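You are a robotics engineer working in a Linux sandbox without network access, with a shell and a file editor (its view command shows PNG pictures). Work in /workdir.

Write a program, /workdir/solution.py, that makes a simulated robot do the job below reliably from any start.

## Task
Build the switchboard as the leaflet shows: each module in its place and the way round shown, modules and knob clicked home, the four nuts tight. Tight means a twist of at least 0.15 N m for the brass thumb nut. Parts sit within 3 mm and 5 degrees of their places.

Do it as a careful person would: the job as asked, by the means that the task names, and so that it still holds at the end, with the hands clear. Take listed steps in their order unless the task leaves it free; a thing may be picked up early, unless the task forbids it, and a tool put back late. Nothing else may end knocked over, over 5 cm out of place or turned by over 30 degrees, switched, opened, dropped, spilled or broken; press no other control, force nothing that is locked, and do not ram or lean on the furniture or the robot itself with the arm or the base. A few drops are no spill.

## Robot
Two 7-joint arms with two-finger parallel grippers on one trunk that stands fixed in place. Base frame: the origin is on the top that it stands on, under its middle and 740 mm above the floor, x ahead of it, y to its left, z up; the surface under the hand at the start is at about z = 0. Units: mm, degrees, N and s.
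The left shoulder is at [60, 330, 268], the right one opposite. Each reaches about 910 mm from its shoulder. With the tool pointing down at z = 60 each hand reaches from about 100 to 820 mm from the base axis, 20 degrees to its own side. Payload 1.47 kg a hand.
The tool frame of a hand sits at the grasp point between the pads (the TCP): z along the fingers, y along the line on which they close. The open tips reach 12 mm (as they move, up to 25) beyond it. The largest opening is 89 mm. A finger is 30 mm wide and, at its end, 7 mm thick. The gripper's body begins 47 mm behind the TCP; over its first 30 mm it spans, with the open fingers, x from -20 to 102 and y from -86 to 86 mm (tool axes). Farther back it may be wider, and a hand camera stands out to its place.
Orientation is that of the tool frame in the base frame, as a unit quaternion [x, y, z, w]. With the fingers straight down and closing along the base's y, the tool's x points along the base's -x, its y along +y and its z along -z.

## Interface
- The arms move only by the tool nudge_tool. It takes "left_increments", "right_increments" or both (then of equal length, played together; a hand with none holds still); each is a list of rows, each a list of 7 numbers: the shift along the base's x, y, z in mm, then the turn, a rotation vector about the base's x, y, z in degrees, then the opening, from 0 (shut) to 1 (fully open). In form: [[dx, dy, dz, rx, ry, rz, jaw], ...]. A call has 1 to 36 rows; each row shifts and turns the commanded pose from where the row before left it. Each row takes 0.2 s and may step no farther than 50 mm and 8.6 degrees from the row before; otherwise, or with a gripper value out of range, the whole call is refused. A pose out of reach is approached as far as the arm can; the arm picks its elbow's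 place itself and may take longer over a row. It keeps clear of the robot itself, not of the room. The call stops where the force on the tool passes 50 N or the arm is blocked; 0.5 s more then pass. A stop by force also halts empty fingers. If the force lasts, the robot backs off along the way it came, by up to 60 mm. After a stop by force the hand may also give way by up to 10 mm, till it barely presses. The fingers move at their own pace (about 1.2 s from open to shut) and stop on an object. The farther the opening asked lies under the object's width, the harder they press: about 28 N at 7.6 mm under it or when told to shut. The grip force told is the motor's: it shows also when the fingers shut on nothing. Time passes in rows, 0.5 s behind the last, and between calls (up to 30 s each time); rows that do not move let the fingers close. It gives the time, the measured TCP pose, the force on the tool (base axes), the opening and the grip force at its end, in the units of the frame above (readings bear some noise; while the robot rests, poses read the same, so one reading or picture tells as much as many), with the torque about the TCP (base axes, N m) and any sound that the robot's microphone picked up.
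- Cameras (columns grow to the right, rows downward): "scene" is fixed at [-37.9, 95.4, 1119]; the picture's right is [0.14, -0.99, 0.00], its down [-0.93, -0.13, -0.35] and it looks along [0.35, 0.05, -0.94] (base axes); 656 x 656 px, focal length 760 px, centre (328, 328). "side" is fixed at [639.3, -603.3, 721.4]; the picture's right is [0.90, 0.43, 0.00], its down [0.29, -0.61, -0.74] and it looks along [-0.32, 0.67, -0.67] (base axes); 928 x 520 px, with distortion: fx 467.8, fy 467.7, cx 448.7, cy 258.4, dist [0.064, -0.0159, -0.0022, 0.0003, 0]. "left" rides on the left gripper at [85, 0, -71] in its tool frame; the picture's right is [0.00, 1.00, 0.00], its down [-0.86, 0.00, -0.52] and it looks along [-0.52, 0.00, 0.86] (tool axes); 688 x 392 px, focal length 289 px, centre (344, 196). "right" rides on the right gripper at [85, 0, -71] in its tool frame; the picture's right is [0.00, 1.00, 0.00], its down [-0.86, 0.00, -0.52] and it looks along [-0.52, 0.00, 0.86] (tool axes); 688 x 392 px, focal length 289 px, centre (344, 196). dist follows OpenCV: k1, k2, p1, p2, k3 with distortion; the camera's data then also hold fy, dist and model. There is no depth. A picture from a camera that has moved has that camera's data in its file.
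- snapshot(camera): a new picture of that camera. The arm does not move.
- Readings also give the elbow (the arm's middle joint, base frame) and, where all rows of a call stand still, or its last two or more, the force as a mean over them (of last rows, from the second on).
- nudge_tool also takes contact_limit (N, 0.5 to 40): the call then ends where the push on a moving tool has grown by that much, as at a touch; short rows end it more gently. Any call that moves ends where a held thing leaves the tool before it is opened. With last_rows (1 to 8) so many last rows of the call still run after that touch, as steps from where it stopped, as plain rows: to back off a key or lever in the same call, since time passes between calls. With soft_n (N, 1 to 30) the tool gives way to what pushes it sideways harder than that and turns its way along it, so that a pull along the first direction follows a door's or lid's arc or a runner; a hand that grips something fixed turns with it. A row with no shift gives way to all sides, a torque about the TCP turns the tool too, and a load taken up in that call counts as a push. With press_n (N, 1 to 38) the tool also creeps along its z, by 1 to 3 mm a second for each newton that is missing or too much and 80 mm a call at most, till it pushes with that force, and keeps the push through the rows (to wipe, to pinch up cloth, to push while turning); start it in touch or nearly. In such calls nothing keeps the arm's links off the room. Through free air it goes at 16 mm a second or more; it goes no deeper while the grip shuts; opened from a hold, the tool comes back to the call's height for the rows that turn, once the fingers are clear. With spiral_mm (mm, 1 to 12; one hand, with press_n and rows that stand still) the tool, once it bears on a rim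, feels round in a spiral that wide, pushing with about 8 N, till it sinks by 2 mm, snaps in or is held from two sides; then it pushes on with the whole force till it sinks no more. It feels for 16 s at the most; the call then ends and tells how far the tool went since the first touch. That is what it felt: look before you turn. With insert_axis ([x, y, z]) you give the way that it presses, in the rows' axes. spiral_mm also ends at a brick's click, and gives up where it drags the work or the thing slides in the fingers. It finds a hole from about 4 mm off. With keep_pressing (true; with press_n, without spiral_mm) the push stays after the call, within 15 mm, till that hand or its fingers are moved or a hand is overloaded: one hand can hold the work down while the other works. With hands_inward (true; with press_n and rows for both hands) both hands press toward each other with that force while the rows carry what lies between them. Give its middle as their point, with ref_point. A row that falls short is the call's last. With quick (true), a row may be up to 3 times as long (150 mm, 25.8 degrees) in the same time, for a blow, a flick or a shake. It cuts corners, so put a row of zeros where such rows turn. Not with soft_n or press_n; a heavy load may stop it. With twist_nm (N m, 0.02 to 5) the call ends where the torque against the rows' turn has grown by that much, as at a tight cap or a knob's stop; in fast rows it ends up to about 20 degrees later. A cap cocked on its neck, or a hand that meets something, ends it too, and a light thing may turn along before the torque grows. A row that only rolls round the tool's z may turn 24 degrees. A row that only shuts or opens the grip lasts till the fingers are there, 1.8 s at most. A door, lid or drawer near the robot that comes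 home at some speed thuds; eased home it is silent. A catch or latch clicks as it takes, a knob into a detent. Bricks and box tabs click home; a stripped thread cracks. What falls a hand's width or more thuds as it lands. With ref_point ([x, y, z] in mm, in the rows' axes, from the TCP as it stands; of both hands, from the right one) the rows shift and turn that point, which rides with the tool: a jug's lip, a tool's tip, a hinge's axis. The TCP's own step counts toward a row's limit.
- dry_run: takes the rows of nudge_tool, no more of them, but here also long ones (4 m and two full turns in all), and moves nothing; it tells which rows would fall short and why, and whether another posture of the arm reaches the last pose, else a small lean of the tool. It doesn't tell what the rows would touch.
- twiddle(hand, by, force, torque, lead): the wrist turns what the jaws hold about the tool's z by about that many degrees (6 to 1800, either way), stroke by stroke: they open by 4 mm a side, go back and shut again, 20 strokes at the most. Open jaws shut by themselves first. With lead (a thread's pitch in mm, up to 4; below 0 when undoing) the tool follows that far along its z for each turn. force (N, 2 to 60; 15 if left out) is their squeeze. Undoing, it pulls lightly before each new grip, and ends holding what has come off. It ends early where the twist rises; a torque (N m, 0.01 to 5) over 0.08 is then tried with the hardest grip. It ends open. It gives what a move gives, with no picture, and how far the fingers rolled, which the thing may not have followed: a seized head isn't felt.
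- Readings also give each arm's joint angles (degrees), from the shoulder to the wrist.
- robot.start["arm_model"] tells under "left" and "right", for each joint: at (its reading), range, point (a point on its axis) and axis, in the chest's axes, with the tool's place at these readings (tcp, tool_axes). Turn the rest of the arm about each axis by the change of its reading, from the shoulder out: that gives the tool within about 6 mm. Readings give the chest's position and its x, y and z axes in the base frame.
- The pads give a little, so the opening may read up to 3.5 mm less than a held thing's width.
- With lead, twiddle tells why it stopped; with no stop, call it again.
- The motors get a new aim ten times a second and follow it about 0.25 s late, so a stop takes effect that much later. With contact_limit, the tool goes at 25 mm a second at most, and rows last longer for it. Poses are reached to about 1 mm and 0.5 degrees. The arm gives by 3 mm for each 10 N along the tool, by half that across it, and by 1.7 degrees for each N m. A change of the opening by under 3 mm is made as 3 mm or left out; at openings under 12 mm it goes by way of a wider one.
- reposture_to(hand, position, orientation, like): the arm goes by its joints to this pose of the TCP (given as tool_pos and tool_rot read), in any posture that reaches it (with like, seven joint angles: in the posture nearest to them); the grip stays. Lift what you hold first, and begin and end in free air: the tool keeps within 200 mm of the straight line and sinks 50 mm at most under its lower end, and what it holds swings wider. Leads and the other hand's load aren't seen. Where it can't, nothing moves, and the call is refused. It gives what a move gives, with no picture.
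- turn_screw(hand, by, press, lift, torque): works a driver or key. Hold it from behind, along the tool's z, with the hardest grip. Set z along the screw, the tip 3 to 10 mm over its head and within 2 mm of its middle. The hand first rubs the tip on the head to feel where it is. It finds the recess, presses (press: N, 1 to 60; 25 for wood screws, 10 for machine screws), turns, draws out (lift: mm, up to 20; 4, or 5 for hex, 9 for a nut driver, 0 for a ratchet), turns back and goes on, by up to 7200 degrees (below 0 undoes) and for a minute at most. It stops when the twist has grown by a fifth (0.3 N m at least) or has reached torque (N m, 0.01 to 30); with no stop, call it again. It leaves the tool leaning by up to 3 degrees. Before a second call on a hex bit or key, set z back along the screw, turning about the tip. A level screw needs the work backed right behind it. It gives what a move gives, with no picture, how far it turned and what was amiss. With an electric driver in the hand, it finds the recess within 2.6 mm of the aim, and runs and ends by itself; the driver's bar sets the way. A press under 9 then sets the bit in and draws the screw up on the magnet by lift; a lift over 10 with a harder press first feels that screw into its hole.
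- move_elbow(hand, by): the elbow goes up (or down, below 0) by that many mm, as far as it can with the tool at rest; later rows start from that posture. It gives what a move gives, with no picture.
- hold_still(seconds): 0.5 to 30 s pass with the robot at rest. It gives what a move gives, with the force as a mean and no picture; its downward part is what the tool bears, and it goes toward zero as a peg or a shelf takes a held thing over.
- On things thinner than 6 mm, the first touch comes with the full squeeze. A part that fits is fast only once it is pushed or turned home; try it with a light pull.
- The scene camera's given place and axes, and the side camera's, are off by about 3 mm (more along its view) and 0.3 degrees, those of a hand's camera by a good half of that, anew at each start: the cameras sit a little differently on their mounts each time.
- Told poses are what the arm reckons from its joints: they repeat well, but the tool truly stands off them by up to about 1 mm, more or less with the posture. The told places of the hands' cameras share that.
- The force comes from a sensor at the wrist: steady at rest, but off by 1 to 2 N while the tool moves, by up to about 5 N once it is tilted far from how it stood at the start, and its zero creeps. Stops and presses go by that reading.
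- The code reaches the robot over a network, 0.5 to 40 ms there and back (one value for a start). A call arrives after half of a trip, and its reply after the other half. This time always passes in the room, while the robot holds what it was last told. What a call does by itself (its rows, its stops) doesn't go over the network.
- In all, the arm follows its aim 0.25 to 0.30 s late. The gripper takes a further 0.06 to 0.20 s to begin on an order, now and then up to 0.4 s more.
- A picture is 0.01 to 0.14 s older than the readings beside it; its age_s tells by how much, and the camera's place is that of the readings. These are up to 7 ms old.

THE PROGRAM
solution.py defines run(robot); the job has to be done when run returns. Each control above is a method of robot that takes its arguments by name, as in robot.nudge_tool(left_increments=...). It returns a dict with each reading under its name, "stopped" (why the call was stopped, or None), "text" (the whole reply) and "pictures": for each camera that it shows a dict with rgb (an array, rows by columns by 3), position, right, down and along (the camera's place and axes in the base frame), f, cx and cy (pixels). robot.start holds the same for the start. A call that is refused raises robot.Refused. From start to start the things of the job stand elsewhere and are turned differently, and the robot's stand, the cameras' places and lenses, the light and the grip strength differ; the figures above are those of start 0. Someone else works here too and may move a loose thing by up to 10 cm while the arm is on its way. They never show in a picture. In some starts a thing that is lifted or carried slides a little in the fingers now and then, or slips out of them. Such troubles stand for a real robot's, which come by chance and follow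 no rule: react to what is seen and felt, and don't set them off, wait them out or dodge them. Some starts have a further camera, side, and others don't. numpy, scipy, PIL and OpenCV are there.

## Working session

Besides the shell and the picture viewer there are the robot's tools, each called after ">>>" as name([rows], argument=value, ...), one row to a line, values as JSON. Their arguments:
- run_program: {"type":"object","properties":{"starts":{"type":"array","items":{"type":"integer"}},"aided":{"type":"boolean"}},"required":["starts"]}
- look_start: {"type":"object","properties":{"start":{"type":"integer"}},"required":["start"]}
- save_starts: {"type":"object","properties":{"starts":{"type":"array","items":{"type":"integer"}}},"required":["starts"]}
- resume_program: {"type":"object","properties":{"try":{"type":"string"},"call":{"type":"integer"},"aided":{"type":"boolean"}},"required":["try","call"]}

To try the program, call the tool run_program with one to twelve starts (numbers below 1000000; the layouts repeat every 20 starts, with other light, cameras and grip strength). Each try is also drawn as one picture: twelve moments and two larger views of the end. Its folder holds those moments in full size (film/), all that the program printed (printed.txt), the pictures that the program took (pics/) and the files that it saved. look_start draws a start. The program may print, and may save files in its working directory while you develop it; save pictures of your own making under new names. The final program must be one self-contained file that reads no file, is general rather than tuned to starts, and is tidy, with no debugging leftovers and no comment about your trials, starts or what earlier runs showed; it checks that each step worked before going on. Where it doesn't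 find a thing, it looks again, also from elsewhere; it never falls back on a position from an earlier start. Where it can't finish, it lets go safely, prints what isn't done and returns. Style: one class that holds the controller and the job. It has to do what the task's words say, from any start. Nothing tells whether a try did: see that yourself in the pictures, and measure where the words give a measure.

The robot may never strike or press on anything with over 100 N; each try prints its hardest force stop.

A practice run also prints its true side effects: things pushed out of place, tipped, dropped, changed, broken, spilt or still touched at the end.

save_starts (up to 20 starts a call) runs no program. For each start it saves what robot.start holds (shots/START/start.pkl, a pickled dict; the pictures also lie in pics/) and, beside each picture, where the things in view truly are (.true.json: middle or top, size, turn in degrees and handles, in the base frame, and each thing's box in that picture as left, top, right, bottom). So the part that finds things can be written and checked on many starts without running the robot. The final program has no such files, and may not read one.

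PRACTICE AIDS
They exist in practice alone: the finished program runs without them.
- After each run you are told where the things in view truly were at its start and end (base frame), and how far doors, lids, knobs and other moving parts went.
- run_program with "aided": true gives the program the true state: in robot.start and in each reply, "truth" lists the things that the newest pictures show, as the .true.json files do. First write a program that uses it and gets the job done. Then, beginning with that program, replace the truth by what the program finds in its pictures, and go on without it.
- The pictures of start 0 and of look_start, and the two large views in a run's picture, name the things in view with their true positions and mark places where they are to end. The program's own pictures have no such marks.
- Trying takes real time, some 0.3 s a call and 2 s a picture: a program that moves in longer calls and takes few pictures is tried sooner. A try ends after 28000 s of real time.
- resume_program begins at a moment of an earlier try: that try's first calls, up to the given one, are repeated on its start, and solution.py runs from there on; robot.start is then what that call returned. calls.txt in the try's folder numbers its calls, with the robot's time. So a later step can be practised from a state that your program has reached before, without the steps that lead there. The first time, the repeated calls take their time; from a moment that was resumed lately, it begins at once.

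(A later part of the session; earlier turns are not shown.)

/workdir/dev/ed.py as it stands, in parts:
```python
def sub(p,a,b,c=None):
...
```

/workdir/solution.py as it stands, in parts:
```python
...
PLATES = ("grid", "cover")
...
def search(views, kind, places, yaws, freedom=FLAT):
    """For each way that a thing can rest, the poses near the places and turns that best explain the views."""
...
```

```bash
cd /workdir; for s in 120 121 122 123 124 125 126 127 128 129 130 131; do echo $s $(ls --time-style=+%H:%M -l runs/035_start$s/log.txt runs/035_start$s/film.png runs/035_start$s/looks.pkl | awk '{print $6}') $(tail -1 runs/035_start$s/log.txt); done; grep -n "thud" runs/035_start122/log.txt | cut -c1-100 | head -5; sed -n 395,500p runs/035_start122/log.txt | sed -E 's/stopped in row ([0-9]+) \([a-z]+ hand\): the force on the tool changed.*(goes|there|went)[^A-Za-z]*/STOP\1 /; s/ T [-0-9. ]+ w/ w/' | cut -c1-210
```

```text
120 00:00 06:19 06:19 END [] cpu 102.238248543
121 00:00 06:30 06:30 END [] cpu 115.875009963
122 00:00 08:28 08:28 END ["a cover isn't home", "a nut isn't home", "a nut isn't home"] cpu 386.587959892
123 00:00 06:18 06:18 END [] cpu 105.981449752
124 00:00 06:30 06:30 END [] cpu 123.853019422
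125 00:00 06:26 06:26 END [] cpu 109.520515901
126 00:00 06:25 06:25 END [] cpu 110.189503104
127 00:00 06:26 06:26 END [] cpu 128.631726207
128 00:00 06:30 06:30 END [] cpu 110.784170296
129 00:00 06:17 06:17 END [] cpu 95.850473842
130 00:00 06:26 06:26 END [] cpu 119.344352112
131 00:00 06:26 06:26 END [] cpu 101.647186577
  #291 435s nudge l 357.4 220.6 74.7 -127.0 -0.3 0.6 F -0.1 0.2 -3.3 w 44.8 g 27.6 {'contact_limit': 30} stopped in row 6 (left hand): the force on the tool changed by as much as was asked; the commanded pose n
  #292 436s nudge l 357.8 220.5 75.8 -127.0 -0.2 0.7 F 0.1 0.3 -3.2 w 44.8 g 27.6    
  #293 436s nudge l 357.9 220.7 76.9 -127.0 -0.1 0.7 F 0.1 0.2 -3.6 w 44.8 g 27.2    
  #294 437s nudge l 357.8 220.3 77.8 -127.0 -0.1 0.7 F 0.0 0.2 0.2 w 54.0 g 0.0    
  #295 438s nudge l 357.0 220.4 101.2 -127.0 -0.1 0.7 F 0.1 0.4 -0.1 w 54.0 g 0.0    
  #296 439s nudge l 357.3 220.5 101.4 -127.0 -0.1 0.7 F 0.1 0.2 -0.1 w 32.8 g 0.0    
  #297 440s nudge l 357.0 217.1 101.7 -127.0 -0.2 -0.1 F 0.2 0.5 0.2 w 32.8 g 0.0    
  #298 442s nudge l 356.5 216.5 81.0 -127.0 -0.2 -0.2 F -0.1 0.6 0.6 w 32.8 g 0.0 {'contact_limit': 3} stopped in row 6 (left hand): the force on the tool changed by as much as was asked; the commanded pose now
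  #299 443s nudge l 356.5 216.5 81.0 -127.0 -0.2 -0.2 F -0.1 0.4 0.3 w 32.8 g 0.1    
  #300 444s nudge l 356.4 216.7 134.9 -127.0 -0.2 -0.1 F 0.1 0.5 -0.1 w 32.8 g 0.1    
STEP 7 rocker after call 300 cpu 53
  move left cost 2.15 put from 495 -27 30 125 -24 0 to 479 -31 31 -120 60 0
  #301 445s nudge l 356.7 216.7 134.9 -127.0 -0.2 -0.2 F 0.2 0.3 0.1 w 58.0 g 0.0    
  #302 448s repos l 494.3 -26.9 109.0 125.0 -23.7 0.1 F 0.3 0.5 1.4 w 58.0 g 0.1    
  #303 snapshot
    rocker at 478.7 -2.2 9.0 125.0 -83.7 0.0 q 0.78 m 0.72 from 193 err -1.3 0.8 -0.3 yaw -0.0 tilt 83
  #304 449s nudge l 495.0 -26.1 70.0 125.1 -23.8 0.0 F 0.3 0.3 1.6 w 58.0 g 0.0    
  #305 451s nudge l 495.1 -25.3 29.0 125.1 -23.8 0.0 F 0.1 0.5 1.6 w 58.0 g 0.0 {'contact_limit': 6}   
  #306 453s nudge l 495.2 -25.4 29.4 125.2 -23.7 -0.1 F 0.2 0.5 1.8 w 44.8 g 27.6    
  #307 454s nudge l 494.4 -25.1 109.2 125.1 -23.8 0.0 F 0.2 0.4 1.0 w 44.8 g 27.5    
  #308 459s repos l 478.6 -32.0 111.0 -119.8 60.0 0.3 F -0.2 0.6 0.6 w 44.8 g 27.4    
  #309 snapshot
    grip 0.7 -0.6 -0.1 0.1 0.8 0.2 part z -17.2 -0.6 30.3 err -0.1 0.3 -0.1 yaw -0.1 tilt 1
  #310 460s nudge l 479.2 -30.9 110.2 -119.6 59.2 0.5 F -0.3 1.1 0.7 w 44.8 g 27.3    
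  #311 462s nudge l 479.8 -31.3 60.6 -119.4 59.3 0.7 F -0.2 1.1 0.9 w 44.8 g 27.4 {'contact_limit': 8}   
  #312 465s nudge l 479.6 -31.3 29.6 -119.6 59.4 0.5 F -0.3 1.0 1.7 w 44.8 g 27.5 {'contact_limit': 3} stopped in row 8 (left hand): the force on the tool changed by as much as was asked; the commanded pose now
  #313 465s nudge l 479.6 -31.3 29.6 -119.7 59.3 0.4 F -0.2 0.9 1.4 w 44.8 g 27.0    
  #314 466s nudge l 479.6 -31.3 29.5 -119.7 59.3 0.4 F -0.2 0.9 0.9 w 58.0 g 0.0    
  #315 468s nudge l 479.5 -31.2 109.8 -119.7 59.3 0.4 F -0.2 0.9 0.9 w 58.0 g 0.1    
STEP 7 rocker after call 315 cpu 54
  move left cost 1.06 fit from 488 -16 44 -120 -0 0 to 327 178 72 -127 -0 0
  #316 470s repos l 487.8 -16.0 124.0 -120.2 -0.0 -0.2 F -0.1 0.3 0.1 w 58.0 g 0.1    
  #317 snapshot
    rocker at 487.4 -16.7 0.0 -120.1 -0.0 0.0 q 0.65 m 0.86 from 218 err -0.6 0.3 -0.0 yaw -0.1 tilt 0
  #318 471s nudge l 487.2 -17.0 83.9 -120.2 0.0 -0.3 F -0.1 0.5 0.3 w 58.0 g 0.1    
  #319 473s nudge l 487.4 -16.6 44.3 -120.2 -0.0 -0.2 F 0.0 0.2 0.2 w 58.0 g 0.1 {'contact_limit': 6}   
  #320 475s nudge l 487.4 -16.6 44.4 -120.2 -0.0 -0.2 F -0.2 0.2 0.4 w 44.8 g 27.3    
  #321 476s nudge l 487.3 -17.1 125.3 -120.2 -0.1 0.1 F 0.0 0.2 -0.2 w 44.8 g 27.3    
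  #322 478s repos l 325.9 178.8 125.0 -127.1 0.0 0.3 F -0.2 0.2 -0.2 w 44.8 g 27.6    
  #323 snapshot
    7 at 275.6 173.4 0.0 -127.0 -0.0 0.0 q 0.58 m 0.88 from 237 err -0.4 0.4 -0.8 yaw -0.0 tilt 0
    grip -0.5 -0.6 0.2 0.2 0.1 0.0 part z -0.5 -0.6 44.7 err -0.7 -0.4 0.3 yaw -0.2 tilt 0
  #324 479s nudge l 326.5 177.9 124.9 -127.0 -0.0 0.0 F -0.1 0.0 0.0 w 44.8 g 27.4    
  #325 482s nudge l 326.3 177.5 87.1 -126.9 -0.1 0.4 F -0.5 -0.1 0.3 w 54.0 g 0.8 {'contact_limit': 3.5} stopped in row 12 (left hand): the force on the tool passed its limit at 263 N (the readings are from aft
  #326 483s nudge l 323.9 180.3 91.1 -126.6 0.1 -0.4 F -11.1 6.9 26.8 w 28.8 g 16.6 {'contact_limit': 30} stopped in row 3 (left hand): the force on the tool changed by as much as was asked; the commanded pose 
  #327 484s nudge l 325.1 179.6 92.6 -127.0 0.1 -0.1 F -7.6 7.1 9.8 w 15.1 g 26.6    
SETBACK RuntimeError('the rocker slipped out of the fingers')
  #328 485s nudge l 327.5 176.9 130.4 -127.1 0.2 0.2 F -0.1 0.2 0.2 w 0.0 g 23.1  stopped in row 2 (left hand): the held thing left the tool; the commanded pose is now the measured one  
STEP 7 rocker after call 328 cpu 55
  #329 490s repos l 394.0 246.1 116.1 45.1 31.2 0.1 F 0.1 -0.4 -0.5 w 0.0 g 22.9    
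  #330 snapshot
    7 at 279.0 169.9 0.0 -128.6 -0.0 0.0 q 0.30 m 0.84 from 248 err -3.0 0.9 -0.8 yaw -0.6 tilt 0
  #331 497s repos l 257.3 109.8 114.7 -135.2 31.1 0.0 F -0.4 0.7 0.7 w 0.0 g 22.2    
  #332 snapshot
  move left cost 1.43 fit from 334 170 81 -128 -1 -5 to 329 173 72 -129 -0 0
  #333 500s nudge l 257.3 110.1 114.9 -135.2 31.1 0.0 F -0.6 0.6 0.5 w 57.6 g 0.0    
  #334 502s repos l 335.1 170.0 161.4 -127.8 -1.3 -4.6 F -0.1 0.0 0.4 w 57.6 g 0.0    
  #335 snapshot
    rocker at 331.1 171.0 36.7 -127.7 -1.3 -4.8 q 0.50 m 0.51 from 217 err -0.6 -0.5 -0.4 yaw 0.3 tilt 6
  #336 503s nudge l 334.9 169.5 121.1 -127.9 -1.2 -4.8 F -0.2 0.2 0.8 w 57.6 g 0.0    
  #337 505s nudge l 334.4 170.0 80.9 -128.0 -1.2 -4.7 F 0.1 0.2 0.7 w 57.6 g 0.1 {'contact_limit': 6}   
  #338 507s nudge l 333.8 170.2 82.7 -127.5 -1.2 -4.8 F -2.1 2.8 4.9 w 45.2 g 27.6    
  #339 508s nudge l 334.2 170.3 160.9 -127.7 -1.3 -4.6 F 0.1 0.0 -3.8 w 45.2 g 27.4    
  #340 509s repos l 329.1 173.0 125.7 -128.4 -0.5 -0.5 F 0.3 0.0 -1.6 w 45.2 g 28.0    
  #341 snapshot
    grip 0.0 -0.0 -0.0 0.0 0.0 0.0 part z 0.0 -0.0 44.4 err -1.3 -0.0 2.2 yaw 0.6 tilt 3
SETBACK RuntimeError("the rocker doesn't sit in the fingers as it should")
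  #342 510s repos l 335.3 169.7 161.4 -127.9 -1.4 -4.7 F 0.0 0.1 -3.7 w 45.2 g 27.4    
  #343 513s nudge l 334.4 170.1 110.6 -127.9 -1.7 -5.2 F -2.7 1.0 -2.9 w 45.2 g 27.4 {'contact_limit': 8}   
  #344 515s nudge l 336.7 169.4 92.0 -127.9 -1.6 -4.9 F -0.1 0.2 0.3 w 45.2 g 27.2 {'contact_limit': 3} stopped in row 7 (left hand): the force on the tool changed by as much as was asked; the commanded pose no
  #345 516s nudge l 335.2 170.0 91.9 -127.9 -1.6 -4.9 F 0.0 0.2 0.4 w 45.2 g 27.9    
  #346 517s nudge l 335.4 169.7 90.3 -127.9 -1.4 -4.8 F 0.0 0.3 0.6 w 58.3 g 0.0    
  #347 518s nudge l 335.1 170.1 170.7 -127.9 -1.4 -4.7 F 0.1 0.1 0.5 w 58.3 g 0.2    
STEP 7 rocker after call 347 cpu 58
  #348 523s repos l 327.0 253.2 185.6 60.1 31.1 -0.2 F 0.2 -0.5 -0.8 w 58.3 g 0.0    
  #349 snapshot
    7 at 284.0 168.1 0.0 -128.0 -0.0 0.0 q 0.56 m 0.86 from 301 err -0.0 1.1 -0.8 yaw 0.0 tilt 0
STEP 7 rocker after call 349 cpu 59
  move left cost 1.41 fit from 335 170 81 -128 -1 -5 to 334 172 72 -128 -0 0
  #350 529s repos l 335.6 169.9 161.3 -127.9 -1.4 -4.7 F 0.4 0.2 0.7 w 58.3 g 0.0    
  #351 snapshot
SETBACK RuntimeError("the rocker wasn't seen where it lay")
STEP 7 rocker after call 351 cpu 59
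  #352 534s repos l 359.1 265.2 115.3 75.2 31.0 0.3 F 0.2 -0.3 -1.3 w 58.3 g 0.1    
  #353 snapshot
    7 at 283.7 167.9 0.0 -128.1 -0.0 0.0 q 0.54 m 0.85 from 243 err -0.3 0.9 -0.8 yaw -0.1 tilt 0
  #354 542s repos l 309.0 78.5 150.1 -105.2 31.2 -0.3 F 0.0 0.6 1.5 w 58.3 g 0.1    
  #355 543s repos l 309.0 78.7 115.5 -105.0 30.9 0.1 F 0.0 0.4 1.7 w 58.3 g 0.0    
  #356 snapshot
  DROPPED IN
  #357 545s nudge l 309.1 78.8 115.4 -105.0 30.8 0.1 F 0.1 0.5 1.6 w 58.3 g 0.1    
  #358 550s repos l 333.4 172.0 121.9 52.0 0.2 -0.1 F 0.3 0.2 0.1 w 58.3 g 0.0    
  #359 551s nudge l 333.5 171.8 146.8 52.0 0.1 -0.1 F 0.1 0.4 0.1 w 58.3 g 0.1    
  #360 553s nudge l 333.6 172.0 146.6 52.1 0.2 -0.2 F 0.3 0.3 0.0 w 0.0 g 21.9    
  #361 554s nudge l 330.8 168.9 101.8 52.0 0.1 0.1 F 0.1 0.4 0.4 w 0.0 g 21.6    
  #362 555s nudge l 331.7 169.1 95.4 52.1 0.1 -0.1 F 0.2 0.2 0.2 w 0.0 g 20.7 {'contact_limit': 3} stopped in row 4 (left hand): the force on the tool changed by as much as was asked; the commanded pose now lie
  #363 556s nudge l 331.2 168.5 94.2 52.1 0.1 -0.1 F 0.1 0.3 0.7 w 0.0 g 22.0    
  #364 556s nudge l 331.5 168.4 94.1 52.1 0.1 -0.1 F 0.1 0.2 2.6 w 0.0 g 22.1    
  #365 557s nudge l 332.1 168.2 94.0 52.1 -0.0 -0.3 F -0.1 0.7 4.6 w 0.0 g 22.1    
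  #366 558s nudge l 332.1 168.2 93.8 52.1 -0.0 -0.3 F 0.5 1.3 6.2 w 0.0 g 22.5    
  #367 559s nudge l 332.6 168.0 93.5 52.1 -0.0 -0.3 F 0.4 1.1 8.2 w 0.0 g 21.4    
  #368 559s nudge l 331.8 168.8 90.4 52.1 0.1 -0.2 F 0.6 0.5 3.9 w 0.0 g 21.2    
  #369 560s nudge l 331.6 168.9 89.5 52.1 -0.0 -0.3 F 1.0 0.6 4.5 w 0.0 g 22.3    
  #370 561s nudge l 331.9 168.8 88.4 52.1 -0.0 -0.3 F 0.8 0.9 5.6 w 0.0 g 22.0    
  #371 562s nudge l 332.1 168.6 88.3 52.1 -0.0 -0.3 F -0.1 1.2 8.1 w 0.0 g 22.5    
  #372 562s nudge l 332.4 168.6 88.0 52.0 0.0 -0.4 F -0.4 0.1 9.4 w 0.0 g 22.7    
```

```bash
cd /workdir; grep -h "passed its limit" runs/035_start122/log.txt runs/035_start127/log.txt runs/029_start23/log.txt runs/031_start52/log.txt runs/034_start76/log.txt | cut -c1-520; echo; for r in 029_start23 031_start52 035_start127; do echo == $r; grep -n -B9 -A2 "passed its limit" runs/$r/log.txt | sed -E 's/stopped in row ([0-9]+) \([a-z]+ hand\): the force on the tool (.{30}).*/STOP\1 \2/; s/ T [-0-9. ]+ w/ w/' | cut -c1-170 | head -14; done; echo; grep -n "CHECK\|to do" runs/035_start122/log.txt; grep -c thud runs/035_start122/log.txt
```

```text
  #325 482s nudge l 326.3 177.5 87.1 -126.9 -0.1 0.4 F -0.5 -0.1 0.3 T 0.01 -0.07 0.00 w 54.0 g 0.8 {'contact_limit': 3.5} stopped in row 12 (left hand): the force on the tool passed its limit at 263 N (the readings are from after the stop); the commanded pose is now the measured one  
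  #400 600s nudge l 221.9 131.8 82.7 33.1 0.5 -0.6 F -0.4 0.7 3.5 T 0.08 0.06 0.01 w 0.0 g 21.5  stopped in row 1 (left hand): the force on the tool passed its limit at 60 N (the readings are from after the stop); the commanded pose is now the measured one snap 
  #422 560s nudge r 212.1 -118.2 82.0 156.1 -0.2 -0.4 F 0.1 -0.3 1.6 T 0.03 0.02 -0.01 w 49.6 g 1.2  stopped in row 1 (right hand): the force on the tool passed its limit at 372 N (the readings are from after the stop); the commanded pose is now the measured one pop, pop, pop, thud, thud, thud 
  #744 1228s nudge r 288.7 244.7 92.0 -122.4 -0.6 0.2 F -0.3 -1.0 -3.8 T 0.06 0.00 0.02 w 6.1 g 0.4  stopped in row 1 (right hand): the force on the tool passed its limit at 319 N (the readings are from after the stop); the commanded pose is now the measured one  
  #270 430s nudge l 229.8 138.0 87.3 57.9 -0.2 -0.3 F -0.4 0.0 -0.3 T -0.02 -0.05 -0.02 w 22.0 g 0.0  stopped in row 1 (left hand): the force on the tool passed its limit at 339 N (the readings are from after the stop); the commanded pose is now the measured one snap, thud 

== 029_start23
540-    8 at 260.9 -99.4 0.0 156.0 -0.0 0.0 q 0.57 m 0.90 from 172 err 1.9 -0.4 -0.8 yaw -0.0 tilt 0
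541-    close: m 0.9 seen
542-  #415 554s nudge r 213.3 -119.4 86.0 155.7 0.1 -0.1 F -0.1 -0.2 4.3 w 44.8 g 27.3    
543-  #416 555s nudge r 213.3 -119.3 85.5 155.8 -0.0 0.0 F -0.4 -0.5 5.2 w 44.8 g 27.0    
544-  #417 556s nudge r 213.6 -119.1 84.7 155.8 0.0 0.1 F -1.1 -1.1 7.6 w 44.8 g 27.3    
545-  #418 556s nudge r 213.5 -119.2 84.7 155.7 0.1 -0.1 F -0.1 -0.5 8.4 w 44.8 g 27.7    
546-  #419 557s nudge r 213.5 -119.2 84.2 155.8 0.1 -0.1 F -0.7 -1.3 10.5 w 44.8 g 26.7    
547-  #420 558s nudge r 213.3 -119.7 79.9 155.8 0.1 -0.1 F 0.6 0.5 5.5 w 44.8 g 27.1    
548-  #421 559s nudge r 212.5 -120.6 79.9 155.8 -0.0 0.0 F 0.2 0.5 1.7 w 44.8 g 27.4    
549:  #422 560s nudge r 212.1 -118.2 82.0 156.1 -0.2 -0.4 F 0.1 -0.3 1.6 w 49.6 g 1.2  STOP1 passed its limit at 372 N (the
550-  #423 561s nudge r 212.0 -117.7 106.2 156.0 -0.3 -0.6 F -0.1 -0.3 0.8 w 54.0 g 0.0    
551-  #424 562s nudge r 212.5 -115.9 111.2 156.1 -0.3 -0.8 F -3.3 -1.5 12.2 w 10.8 g 27.4    
== 031_start52
1016-  #735 1221s nudge r 285.1 248.1 94.9 -122.2 1.7 -0.2 F -1.2 -1.8 36.7 w 0.0 g 21.1    
1017-  #736 1221s nudge r 285.0 248.1 94.8 -122.4 1.7 -0.2 F -2.2 -3.4 40.0 w 0.0 g 20.3    
1018-  #737 1222s nudge r 285.0 248.0 94.9 -122.2 2.0 -0.2 F -0.8 -2.0 41.1 w 0.0 g 20.5    
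1019-  #738 1223s nudge r 284.9 248.0 94.9 -122.3 2.0 -0.2 F -1.7 -3.5 43.9 w 0.0 g 20.0    
1020-  #739 1224s nudge r 285.2 248.1 96.2 -122.4 -0.0 -0.2 F -0.1 0.2 0.9 w 0.0 g 20.6    
1021-  #740 1225s nudge r 285.6 247.6 120.2 -122.4 0.1 -0.1 F -0.3 -0.1 0.4 w 0.0 g 20.0    
1022-  #741 1226s nudge r 285.1 247.8 120.1 -122.3 -0.0 -0.2 F -0.3 -0.5 0.2 w 0.0 g 20.1    
1023-  #742 1226s nudge r 288.7 246.4 102.6 -122.3 -0.0 -0.2 F 0.0 -0.5 0.5 w 0.0 g 20.4    
1024-  #743 1228s nudge r 288.8 247.1 97.4 -122.3 0.1 -0.1 F -0.3 0.4 1.0 w 0.0 g 20.2 {'contact_limit': 3} STOP4 changed by as much as was aske
1025:  #744 1228s nudge r 288.7 244.7 92.0 -122.4 -0.6 0.2 F -0.3 -1.0 -3.8 w 6.1 g 0.4  STOP1 passed its limit at 319 N (the
1026-  #745 1229s nudge r 290.7 249.9 99.8 -122.4 0.9 -0.2 F -0.3 -0.4 0.4 w 0.0 g 21.4    
1027-  #746 1230s nudge r 290.6 249.9 97.1 -122.4 0.9 -0.2 F -0.5 -0.6 0.0 w 0.0 g 22.7    
== 035_start127
574-  #391 593s nudge l 223.2 129.6 88.4 33.2 -0.0 -0.4 F -0.7 1.6 13.9 w 0.0 g 22.3    
575-  #392 593s nudge l 223.3 129.5 87.7 33.2 -0.0 -0.4 F -1.8 2.7 17.0 w 0.0 g 22.0    
576-  #393 594s nudge l 223.2 129.5 87.6 33.2 0.0 -0.5 F -0.7 2.9 20.4 w 0.0 g 21.8    
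577-  #394 595s nudge l 223.2 129.5 87.3 33.2 0.0 -0.5 F -1.9 5.3 25.8 w 0.0 g 22.1    
578-  #395 596s nudge l 223.3 129.7 86.2 33.2 0.1 -0.7 F -3.0 4.0 28.2 w 0.0 g 22.1    
579-  #396 596s nudge l 223.3 129.8 86.1 33.2 0.2 -0.9 F -1.9 4.4 31.7 w 0.0 g 22.1    
580-  #397 597s nudge l 223.5 129.9 86.0 33.2 0.4 -0.7 F -2.6 2.8 33.0 w 0.0 g 22.2    
581-  #398 598s nudge l 223.5 129.7 85.6 33.2 0.4 -1.0 F -1.0 1.8 33.3 w 0.0 g 22.1    
582-  #399 599s nudge l 223.5 129.7 85.5 33.1 0.4 -1.0 F -1.8 3.4 37.1 w 0.0 g 21.9    
583:  #400 600s nudge l 221.9 131.8 82.7 33.1 0.5 -0.6 F -0.4 0.7 3.5 w 0.0 g 21.5  STOP1 passed its limit at 60 N (the 
584-  #401 600s nudge l 223.7 129.4 89.0 33.6 -0.2 -0.5 F 0.3 -0.2 0.1 w 0.0 g 21.7    
585-  #402 601s nudge l 224.0 129.0 134.0 33.6 -0.2 -0.6 F 0.1 -0.4 -0.2 w 0.0 g 21.2    

0
```

```bash
cd /workdir; for d in runs/024_* runs/025_* runs/029_* runs/031_* runs/034_* runs/035_*; do [ -f $d/log.txt ] && echo "$(basename $d) slips $(grep -c 'slipped out' $d/log.txt) slid $(grep '^    grip' $d/log.txt | awk '{if ($4>2.5) c++} END {print c+0}') hard $(grep -o 'passed its limit at [0-9]* N' $d/log.txt | awk '{print $5}' | tr '\n' ' ')"; done | awk '{printf "%s | ", $0; if (NR%3==0) print ""}'
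```

```text
024_start0 slips 1 slid 1 hard 50  | 024_start5 slips 0 slid 0 hard 52  | 025_start1 slips 0 slid 3 hard  | 
025_start12 slips 1 slid 5 hard  | 025_start18 slips 3 slid 12 hard  | 025_start19 slips 7 slid 1 hard  | 
025_start3 slips 1 slid 5 hard  | 025_start6 slips 0 slid 2 hard  | 025_start7 slips 0 slid 0 hard 55  | 
025_start8 slips 0 slid 0 hard  | 029_start10 slips 4 slid 2 hard  | 029_start14 slips 5 slid 3 hard 78  | 
029_start15 slips 0 slid 2 hard 50  | 029_start17 slips 0 slid 0 hard  | 029_start22 slips 0 slid 0 hard  | 
029_start23 slips 0 slid 4 hard 372  | 029_start33 slips 0 slid 0 hard  | 029_start39 slips 0 slid 0 hard  | 
031_start41 slips 2 slid 2 hard 54  | 031_start42 slips 1 slid 0 hard  | 031_start43 slips 0 slid 0 hard 50  | 
031_start44 slips 0 slid 0 hard 50  | 031_start45 slips 0 slid 1 hard  | 031_start46 slips 0 slid 0 hard  | 
031_start48 slips 0 slid 0 hard  | 031_start49 slips 0 slid 1 hard  | 031_start51 slips 0 slid 0 hard  | 
031_start52 slips 0 slid 0 hard 319  | 031_start56 slips 2 slid 3 hard  | 031_start58 slips 4 slid 3 hard 50  | 
034_start61 slips 0 slid 0 hard  | 034_start62 slips 2 slid 2 hard  | 034_start63 slips 1 slid 1 hard  | 
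034_start64 slips 0 slid 0 hard  | 034_start65 slips 1 slid 3 hard  | 034_start67 slips 1 slid 2 hard  | 
034_start68 slips 2 slid 1 hard  | 034_start70 slips 5 slid 5 hard  | 034_start71 slips 1 slid 1 hard  | 
034_start73 slips 3 slid 4 hard  | 034_start76 slips 1 slid 2 hard 339  | 034_start78 slips 1 slid 0 hard  | 
035_start120 slips 0 slid 0 hard  | 035_start121 slips 0 slid 0 hard  | 035_start122 slips 4 slid 7 hard 263  | 
035_start123 slips 1 slid 1 hard  | 035_start124 slips 0 slid 10 hard  | 035_start125 slips 0 slid 0 hard  | 
035_start126 slips 0 slid 1 hard  | 035_start127 slips 2 slid 2 hard 60  | 035_start128 slips 0 slid 0 hard  | 
035_start129 slips 0 slid 0 hard  | 035_start130 slips 1 slid 1 hard  | 035_start131 slips 0 slid 0 hard  | 
```

```bash
cd /workdir; for d in runs/024_* runs/025_* runs/029_* runs/035_*; do [ -f $d/log.txt ] && echo -n "$(basename $d | sed s/_start/:/)=$(grep -o '^  #[0-9]* [0-9]*s' $d/log.txt | tail -1 | awk '{print $2}') "; done; echo; grep -A1 -B1 twidd runs/035_start120/log.txt | cut -c1-40 | head -5
cd dev; python - <<'EOF'
from ed import sub
sub('a_head','''from contextlib import suppress
''','''import re
from contextlib import suppress
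''')
sub('a_head','''LINK_RADIUS = 62.0
''','''LINK_RADIUS = 62.0
TIME_ALLOWED = 3600.0
''')
sub('e1_moves','''        self.snapped |= "snap" in str(self.readings.get("heard"))
        self.jolted |= "thud" in str(self.readings.get("heard"))
        stopped = self.readings["stopped"] or ""
''','''        heard, stopped = str(self.readings.get("heard")), self.readings["stopped"] or ""
        self.snapped |= "snap" in heard
        self.jolted |= "thud" in heard or any(int(peak) > 100 for peak in re.findall(r"limit at (\\d+) N", stopped))
''')
sub('e3_job','''            if self.doubts < 5:
''','''            if self.doubts < 5 or kind in PLATES:
''')
sub('e3_job','''        """Repeats an action, each time with the hand free and clear, until it says that it is done."""
        self.failures = []
        for _ in range(24):
''','''        """Repeats an action, each time with the hand free and clear, until it is done or there is no hope."""
        self.failures = []
        for _ in range(24):
            if self.doubts > 7 or self.readings["clock"] > TIME_ALLOWED:
                break
''')
EOF
./build.sh; cd ..; diff /tmp/src_035/e1_moves.py src/e1_moves.py; diff /tmp/src_035/e3_job.py src/e3_job.py; awk 'length($0)>120' solution.py | wc -l; cd dev; OMP_NUM_THREADS=1 python offline.py 4 9 | cut -c1-80,200-; python - <<'EOF'
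import ast,re
src=open('/workdir/solution.py').read(); tree=ast.parse(src)
names=[n.name for n in ast.walk(tree) if isinstance(n,(ast.FunctionDef,ast.ClassDef))]+[t.id for n in tree.body if isinstance(n,ast.Assign) for t in ast.walk(n) if isinstance(t,ast.Name) and isinstance(t.ctx,ast.Store)]+[a.asname or a.name for n in tree.body if isinstance(n,(ast.Import,ast.ImportFrom)) for a in n.names]
print('unused',[n for n in names if len(re.findall(r'\b'+n+r'\b',src))<2]); print('classes',[n.name for n in tree.body if isinstance(n,ast.ClassDef)])
print([l for l in src.split('\n') if re.search(r'open\(|truth|pickle|print\(',l)])
import builtins,symtable
g=set(); ns={}; exec(src,ns)
def walk(t):
    for s in t.get_symbols():
        if s.is_global() and s.is_referenced() and s.get_name() not in ns and not hasattr(builtins,s.get_name()): print('undefined',s.get_name(),t.get_name())
    for c in t.get_children(): walk(c)
walk(symtable.symtable(src,'s','exec'))
EOF
```

```text
024:0=2120s 024:5=2074s 025:1=1866s 025:12=2001s 025:18=2162s 025:19=1514s 025:3=1900s 025:6=1970s 025:7=2023s 025:8=1902s 029:10=2486s 029:14=7290s 029:15=1788s 029:17=2076s 029:22=1886s 029:23=1643s 029:33=1921s 029:39=1896s 035:120=1644s 035:121=2012s 035:122=5562s 035:123=1715s 035:124=1946s 035:125=1839s 035:126=1838s 035:127=1876s 035:128=2011s 035:129=1651s 035:130=1965s 035:131=1943s 
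  #611 879s nudge l 410.2 294.3 91.9 -11
  #612 887s twidd l 410.7 296.7 91.5 95.
  #613 890s nudge l 410.6 296.5 91.4 -11
  #614 898s twidd l 410.7 294.7 91.1 95.
  #615 900s nudge l 410.6 294.7 90.9 -11
2020 solution.py
45,47c45,47
<         self.snapped |= "snap" in str(self.readings.get("heard"))
<         self.jolted |= "thud" in str(self.readings.get("heard"))
<         stopped = self.readings["stopped"] or ""
---
>         heard, stopped = str(self.readings.get("heard")), self.readings["stopped"] or ""
>         self.snapped |= "snap" in heard
>         self.jolted |= "thud" in heard or any(int(peak) > 100 for peak in re.findall(r"limit at (\d+) N", stopped))
452c452
<             if self.doubts < 5:
---
>             if self.doubts < 5 or kind in PLATES:
475c475
<         """Repeats an action, each time with the hand free and clear, until it says that it is done."""
---
>         """Repeats an action, each time with the hand free and clear, until it is done or there is no hope."""
477a478,479
>             if self.doubts > 7 or self.readings["clock"] > TIME_ALLOWED:
>                 break
0
4 t13 sw79 [33/18] BOXr0.0 griR1.0 chaR1.0 fanR1.0 socR1.0 socL~2.4 socL1.0 lamRR1.0 rocR~2.1 rocR1.0 knoR1.0 covR1.8 nutL1.1 nutL1.0 nutL1.0 nutR1.1 The switchboard is built.
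9 t15 sw74 [8/27] BOXr0.0 griR1.2 chaR1.0 fanR1.0 socR1.0 socL1.1 lamL~2.1 lamL12.3 rocL1.2 knoL1.1 covL1.0 nutL1.2 nutL1.0 nutL1.1 nutL1.6 The switchboard is built.
unused ['run', '__init__']
classes ['Switchboard']
['def footprint(board):', '        obstacles = self.obstacles(self.hand, [part]) + [footprint(frame) for frame in reserved]', '        before, *after = (distance(footprint(frame), np.reshape([centre(part) for part in parts], (-1, 3)))', '                print(f"Trying again: {setback}.")', '        print("Not done: " + "; ".join(self.faults) + "." if self.faults else "The switchboard is built.")']
```

```bash
cd /workdir/dev; sed -i 's/^TIME_ALLOWED = 3600.0/TIME_ALLOWED = 4000.0/' ../src/a_head.py; ./build.sh; cp -r ../src /tmp/src_036; cp ../solution.py /tmp/solution_036.py; tail -3 ../solution.py
```

```text
2020 solution.py

def run(robot):
    Switchboard(robot).build()
```

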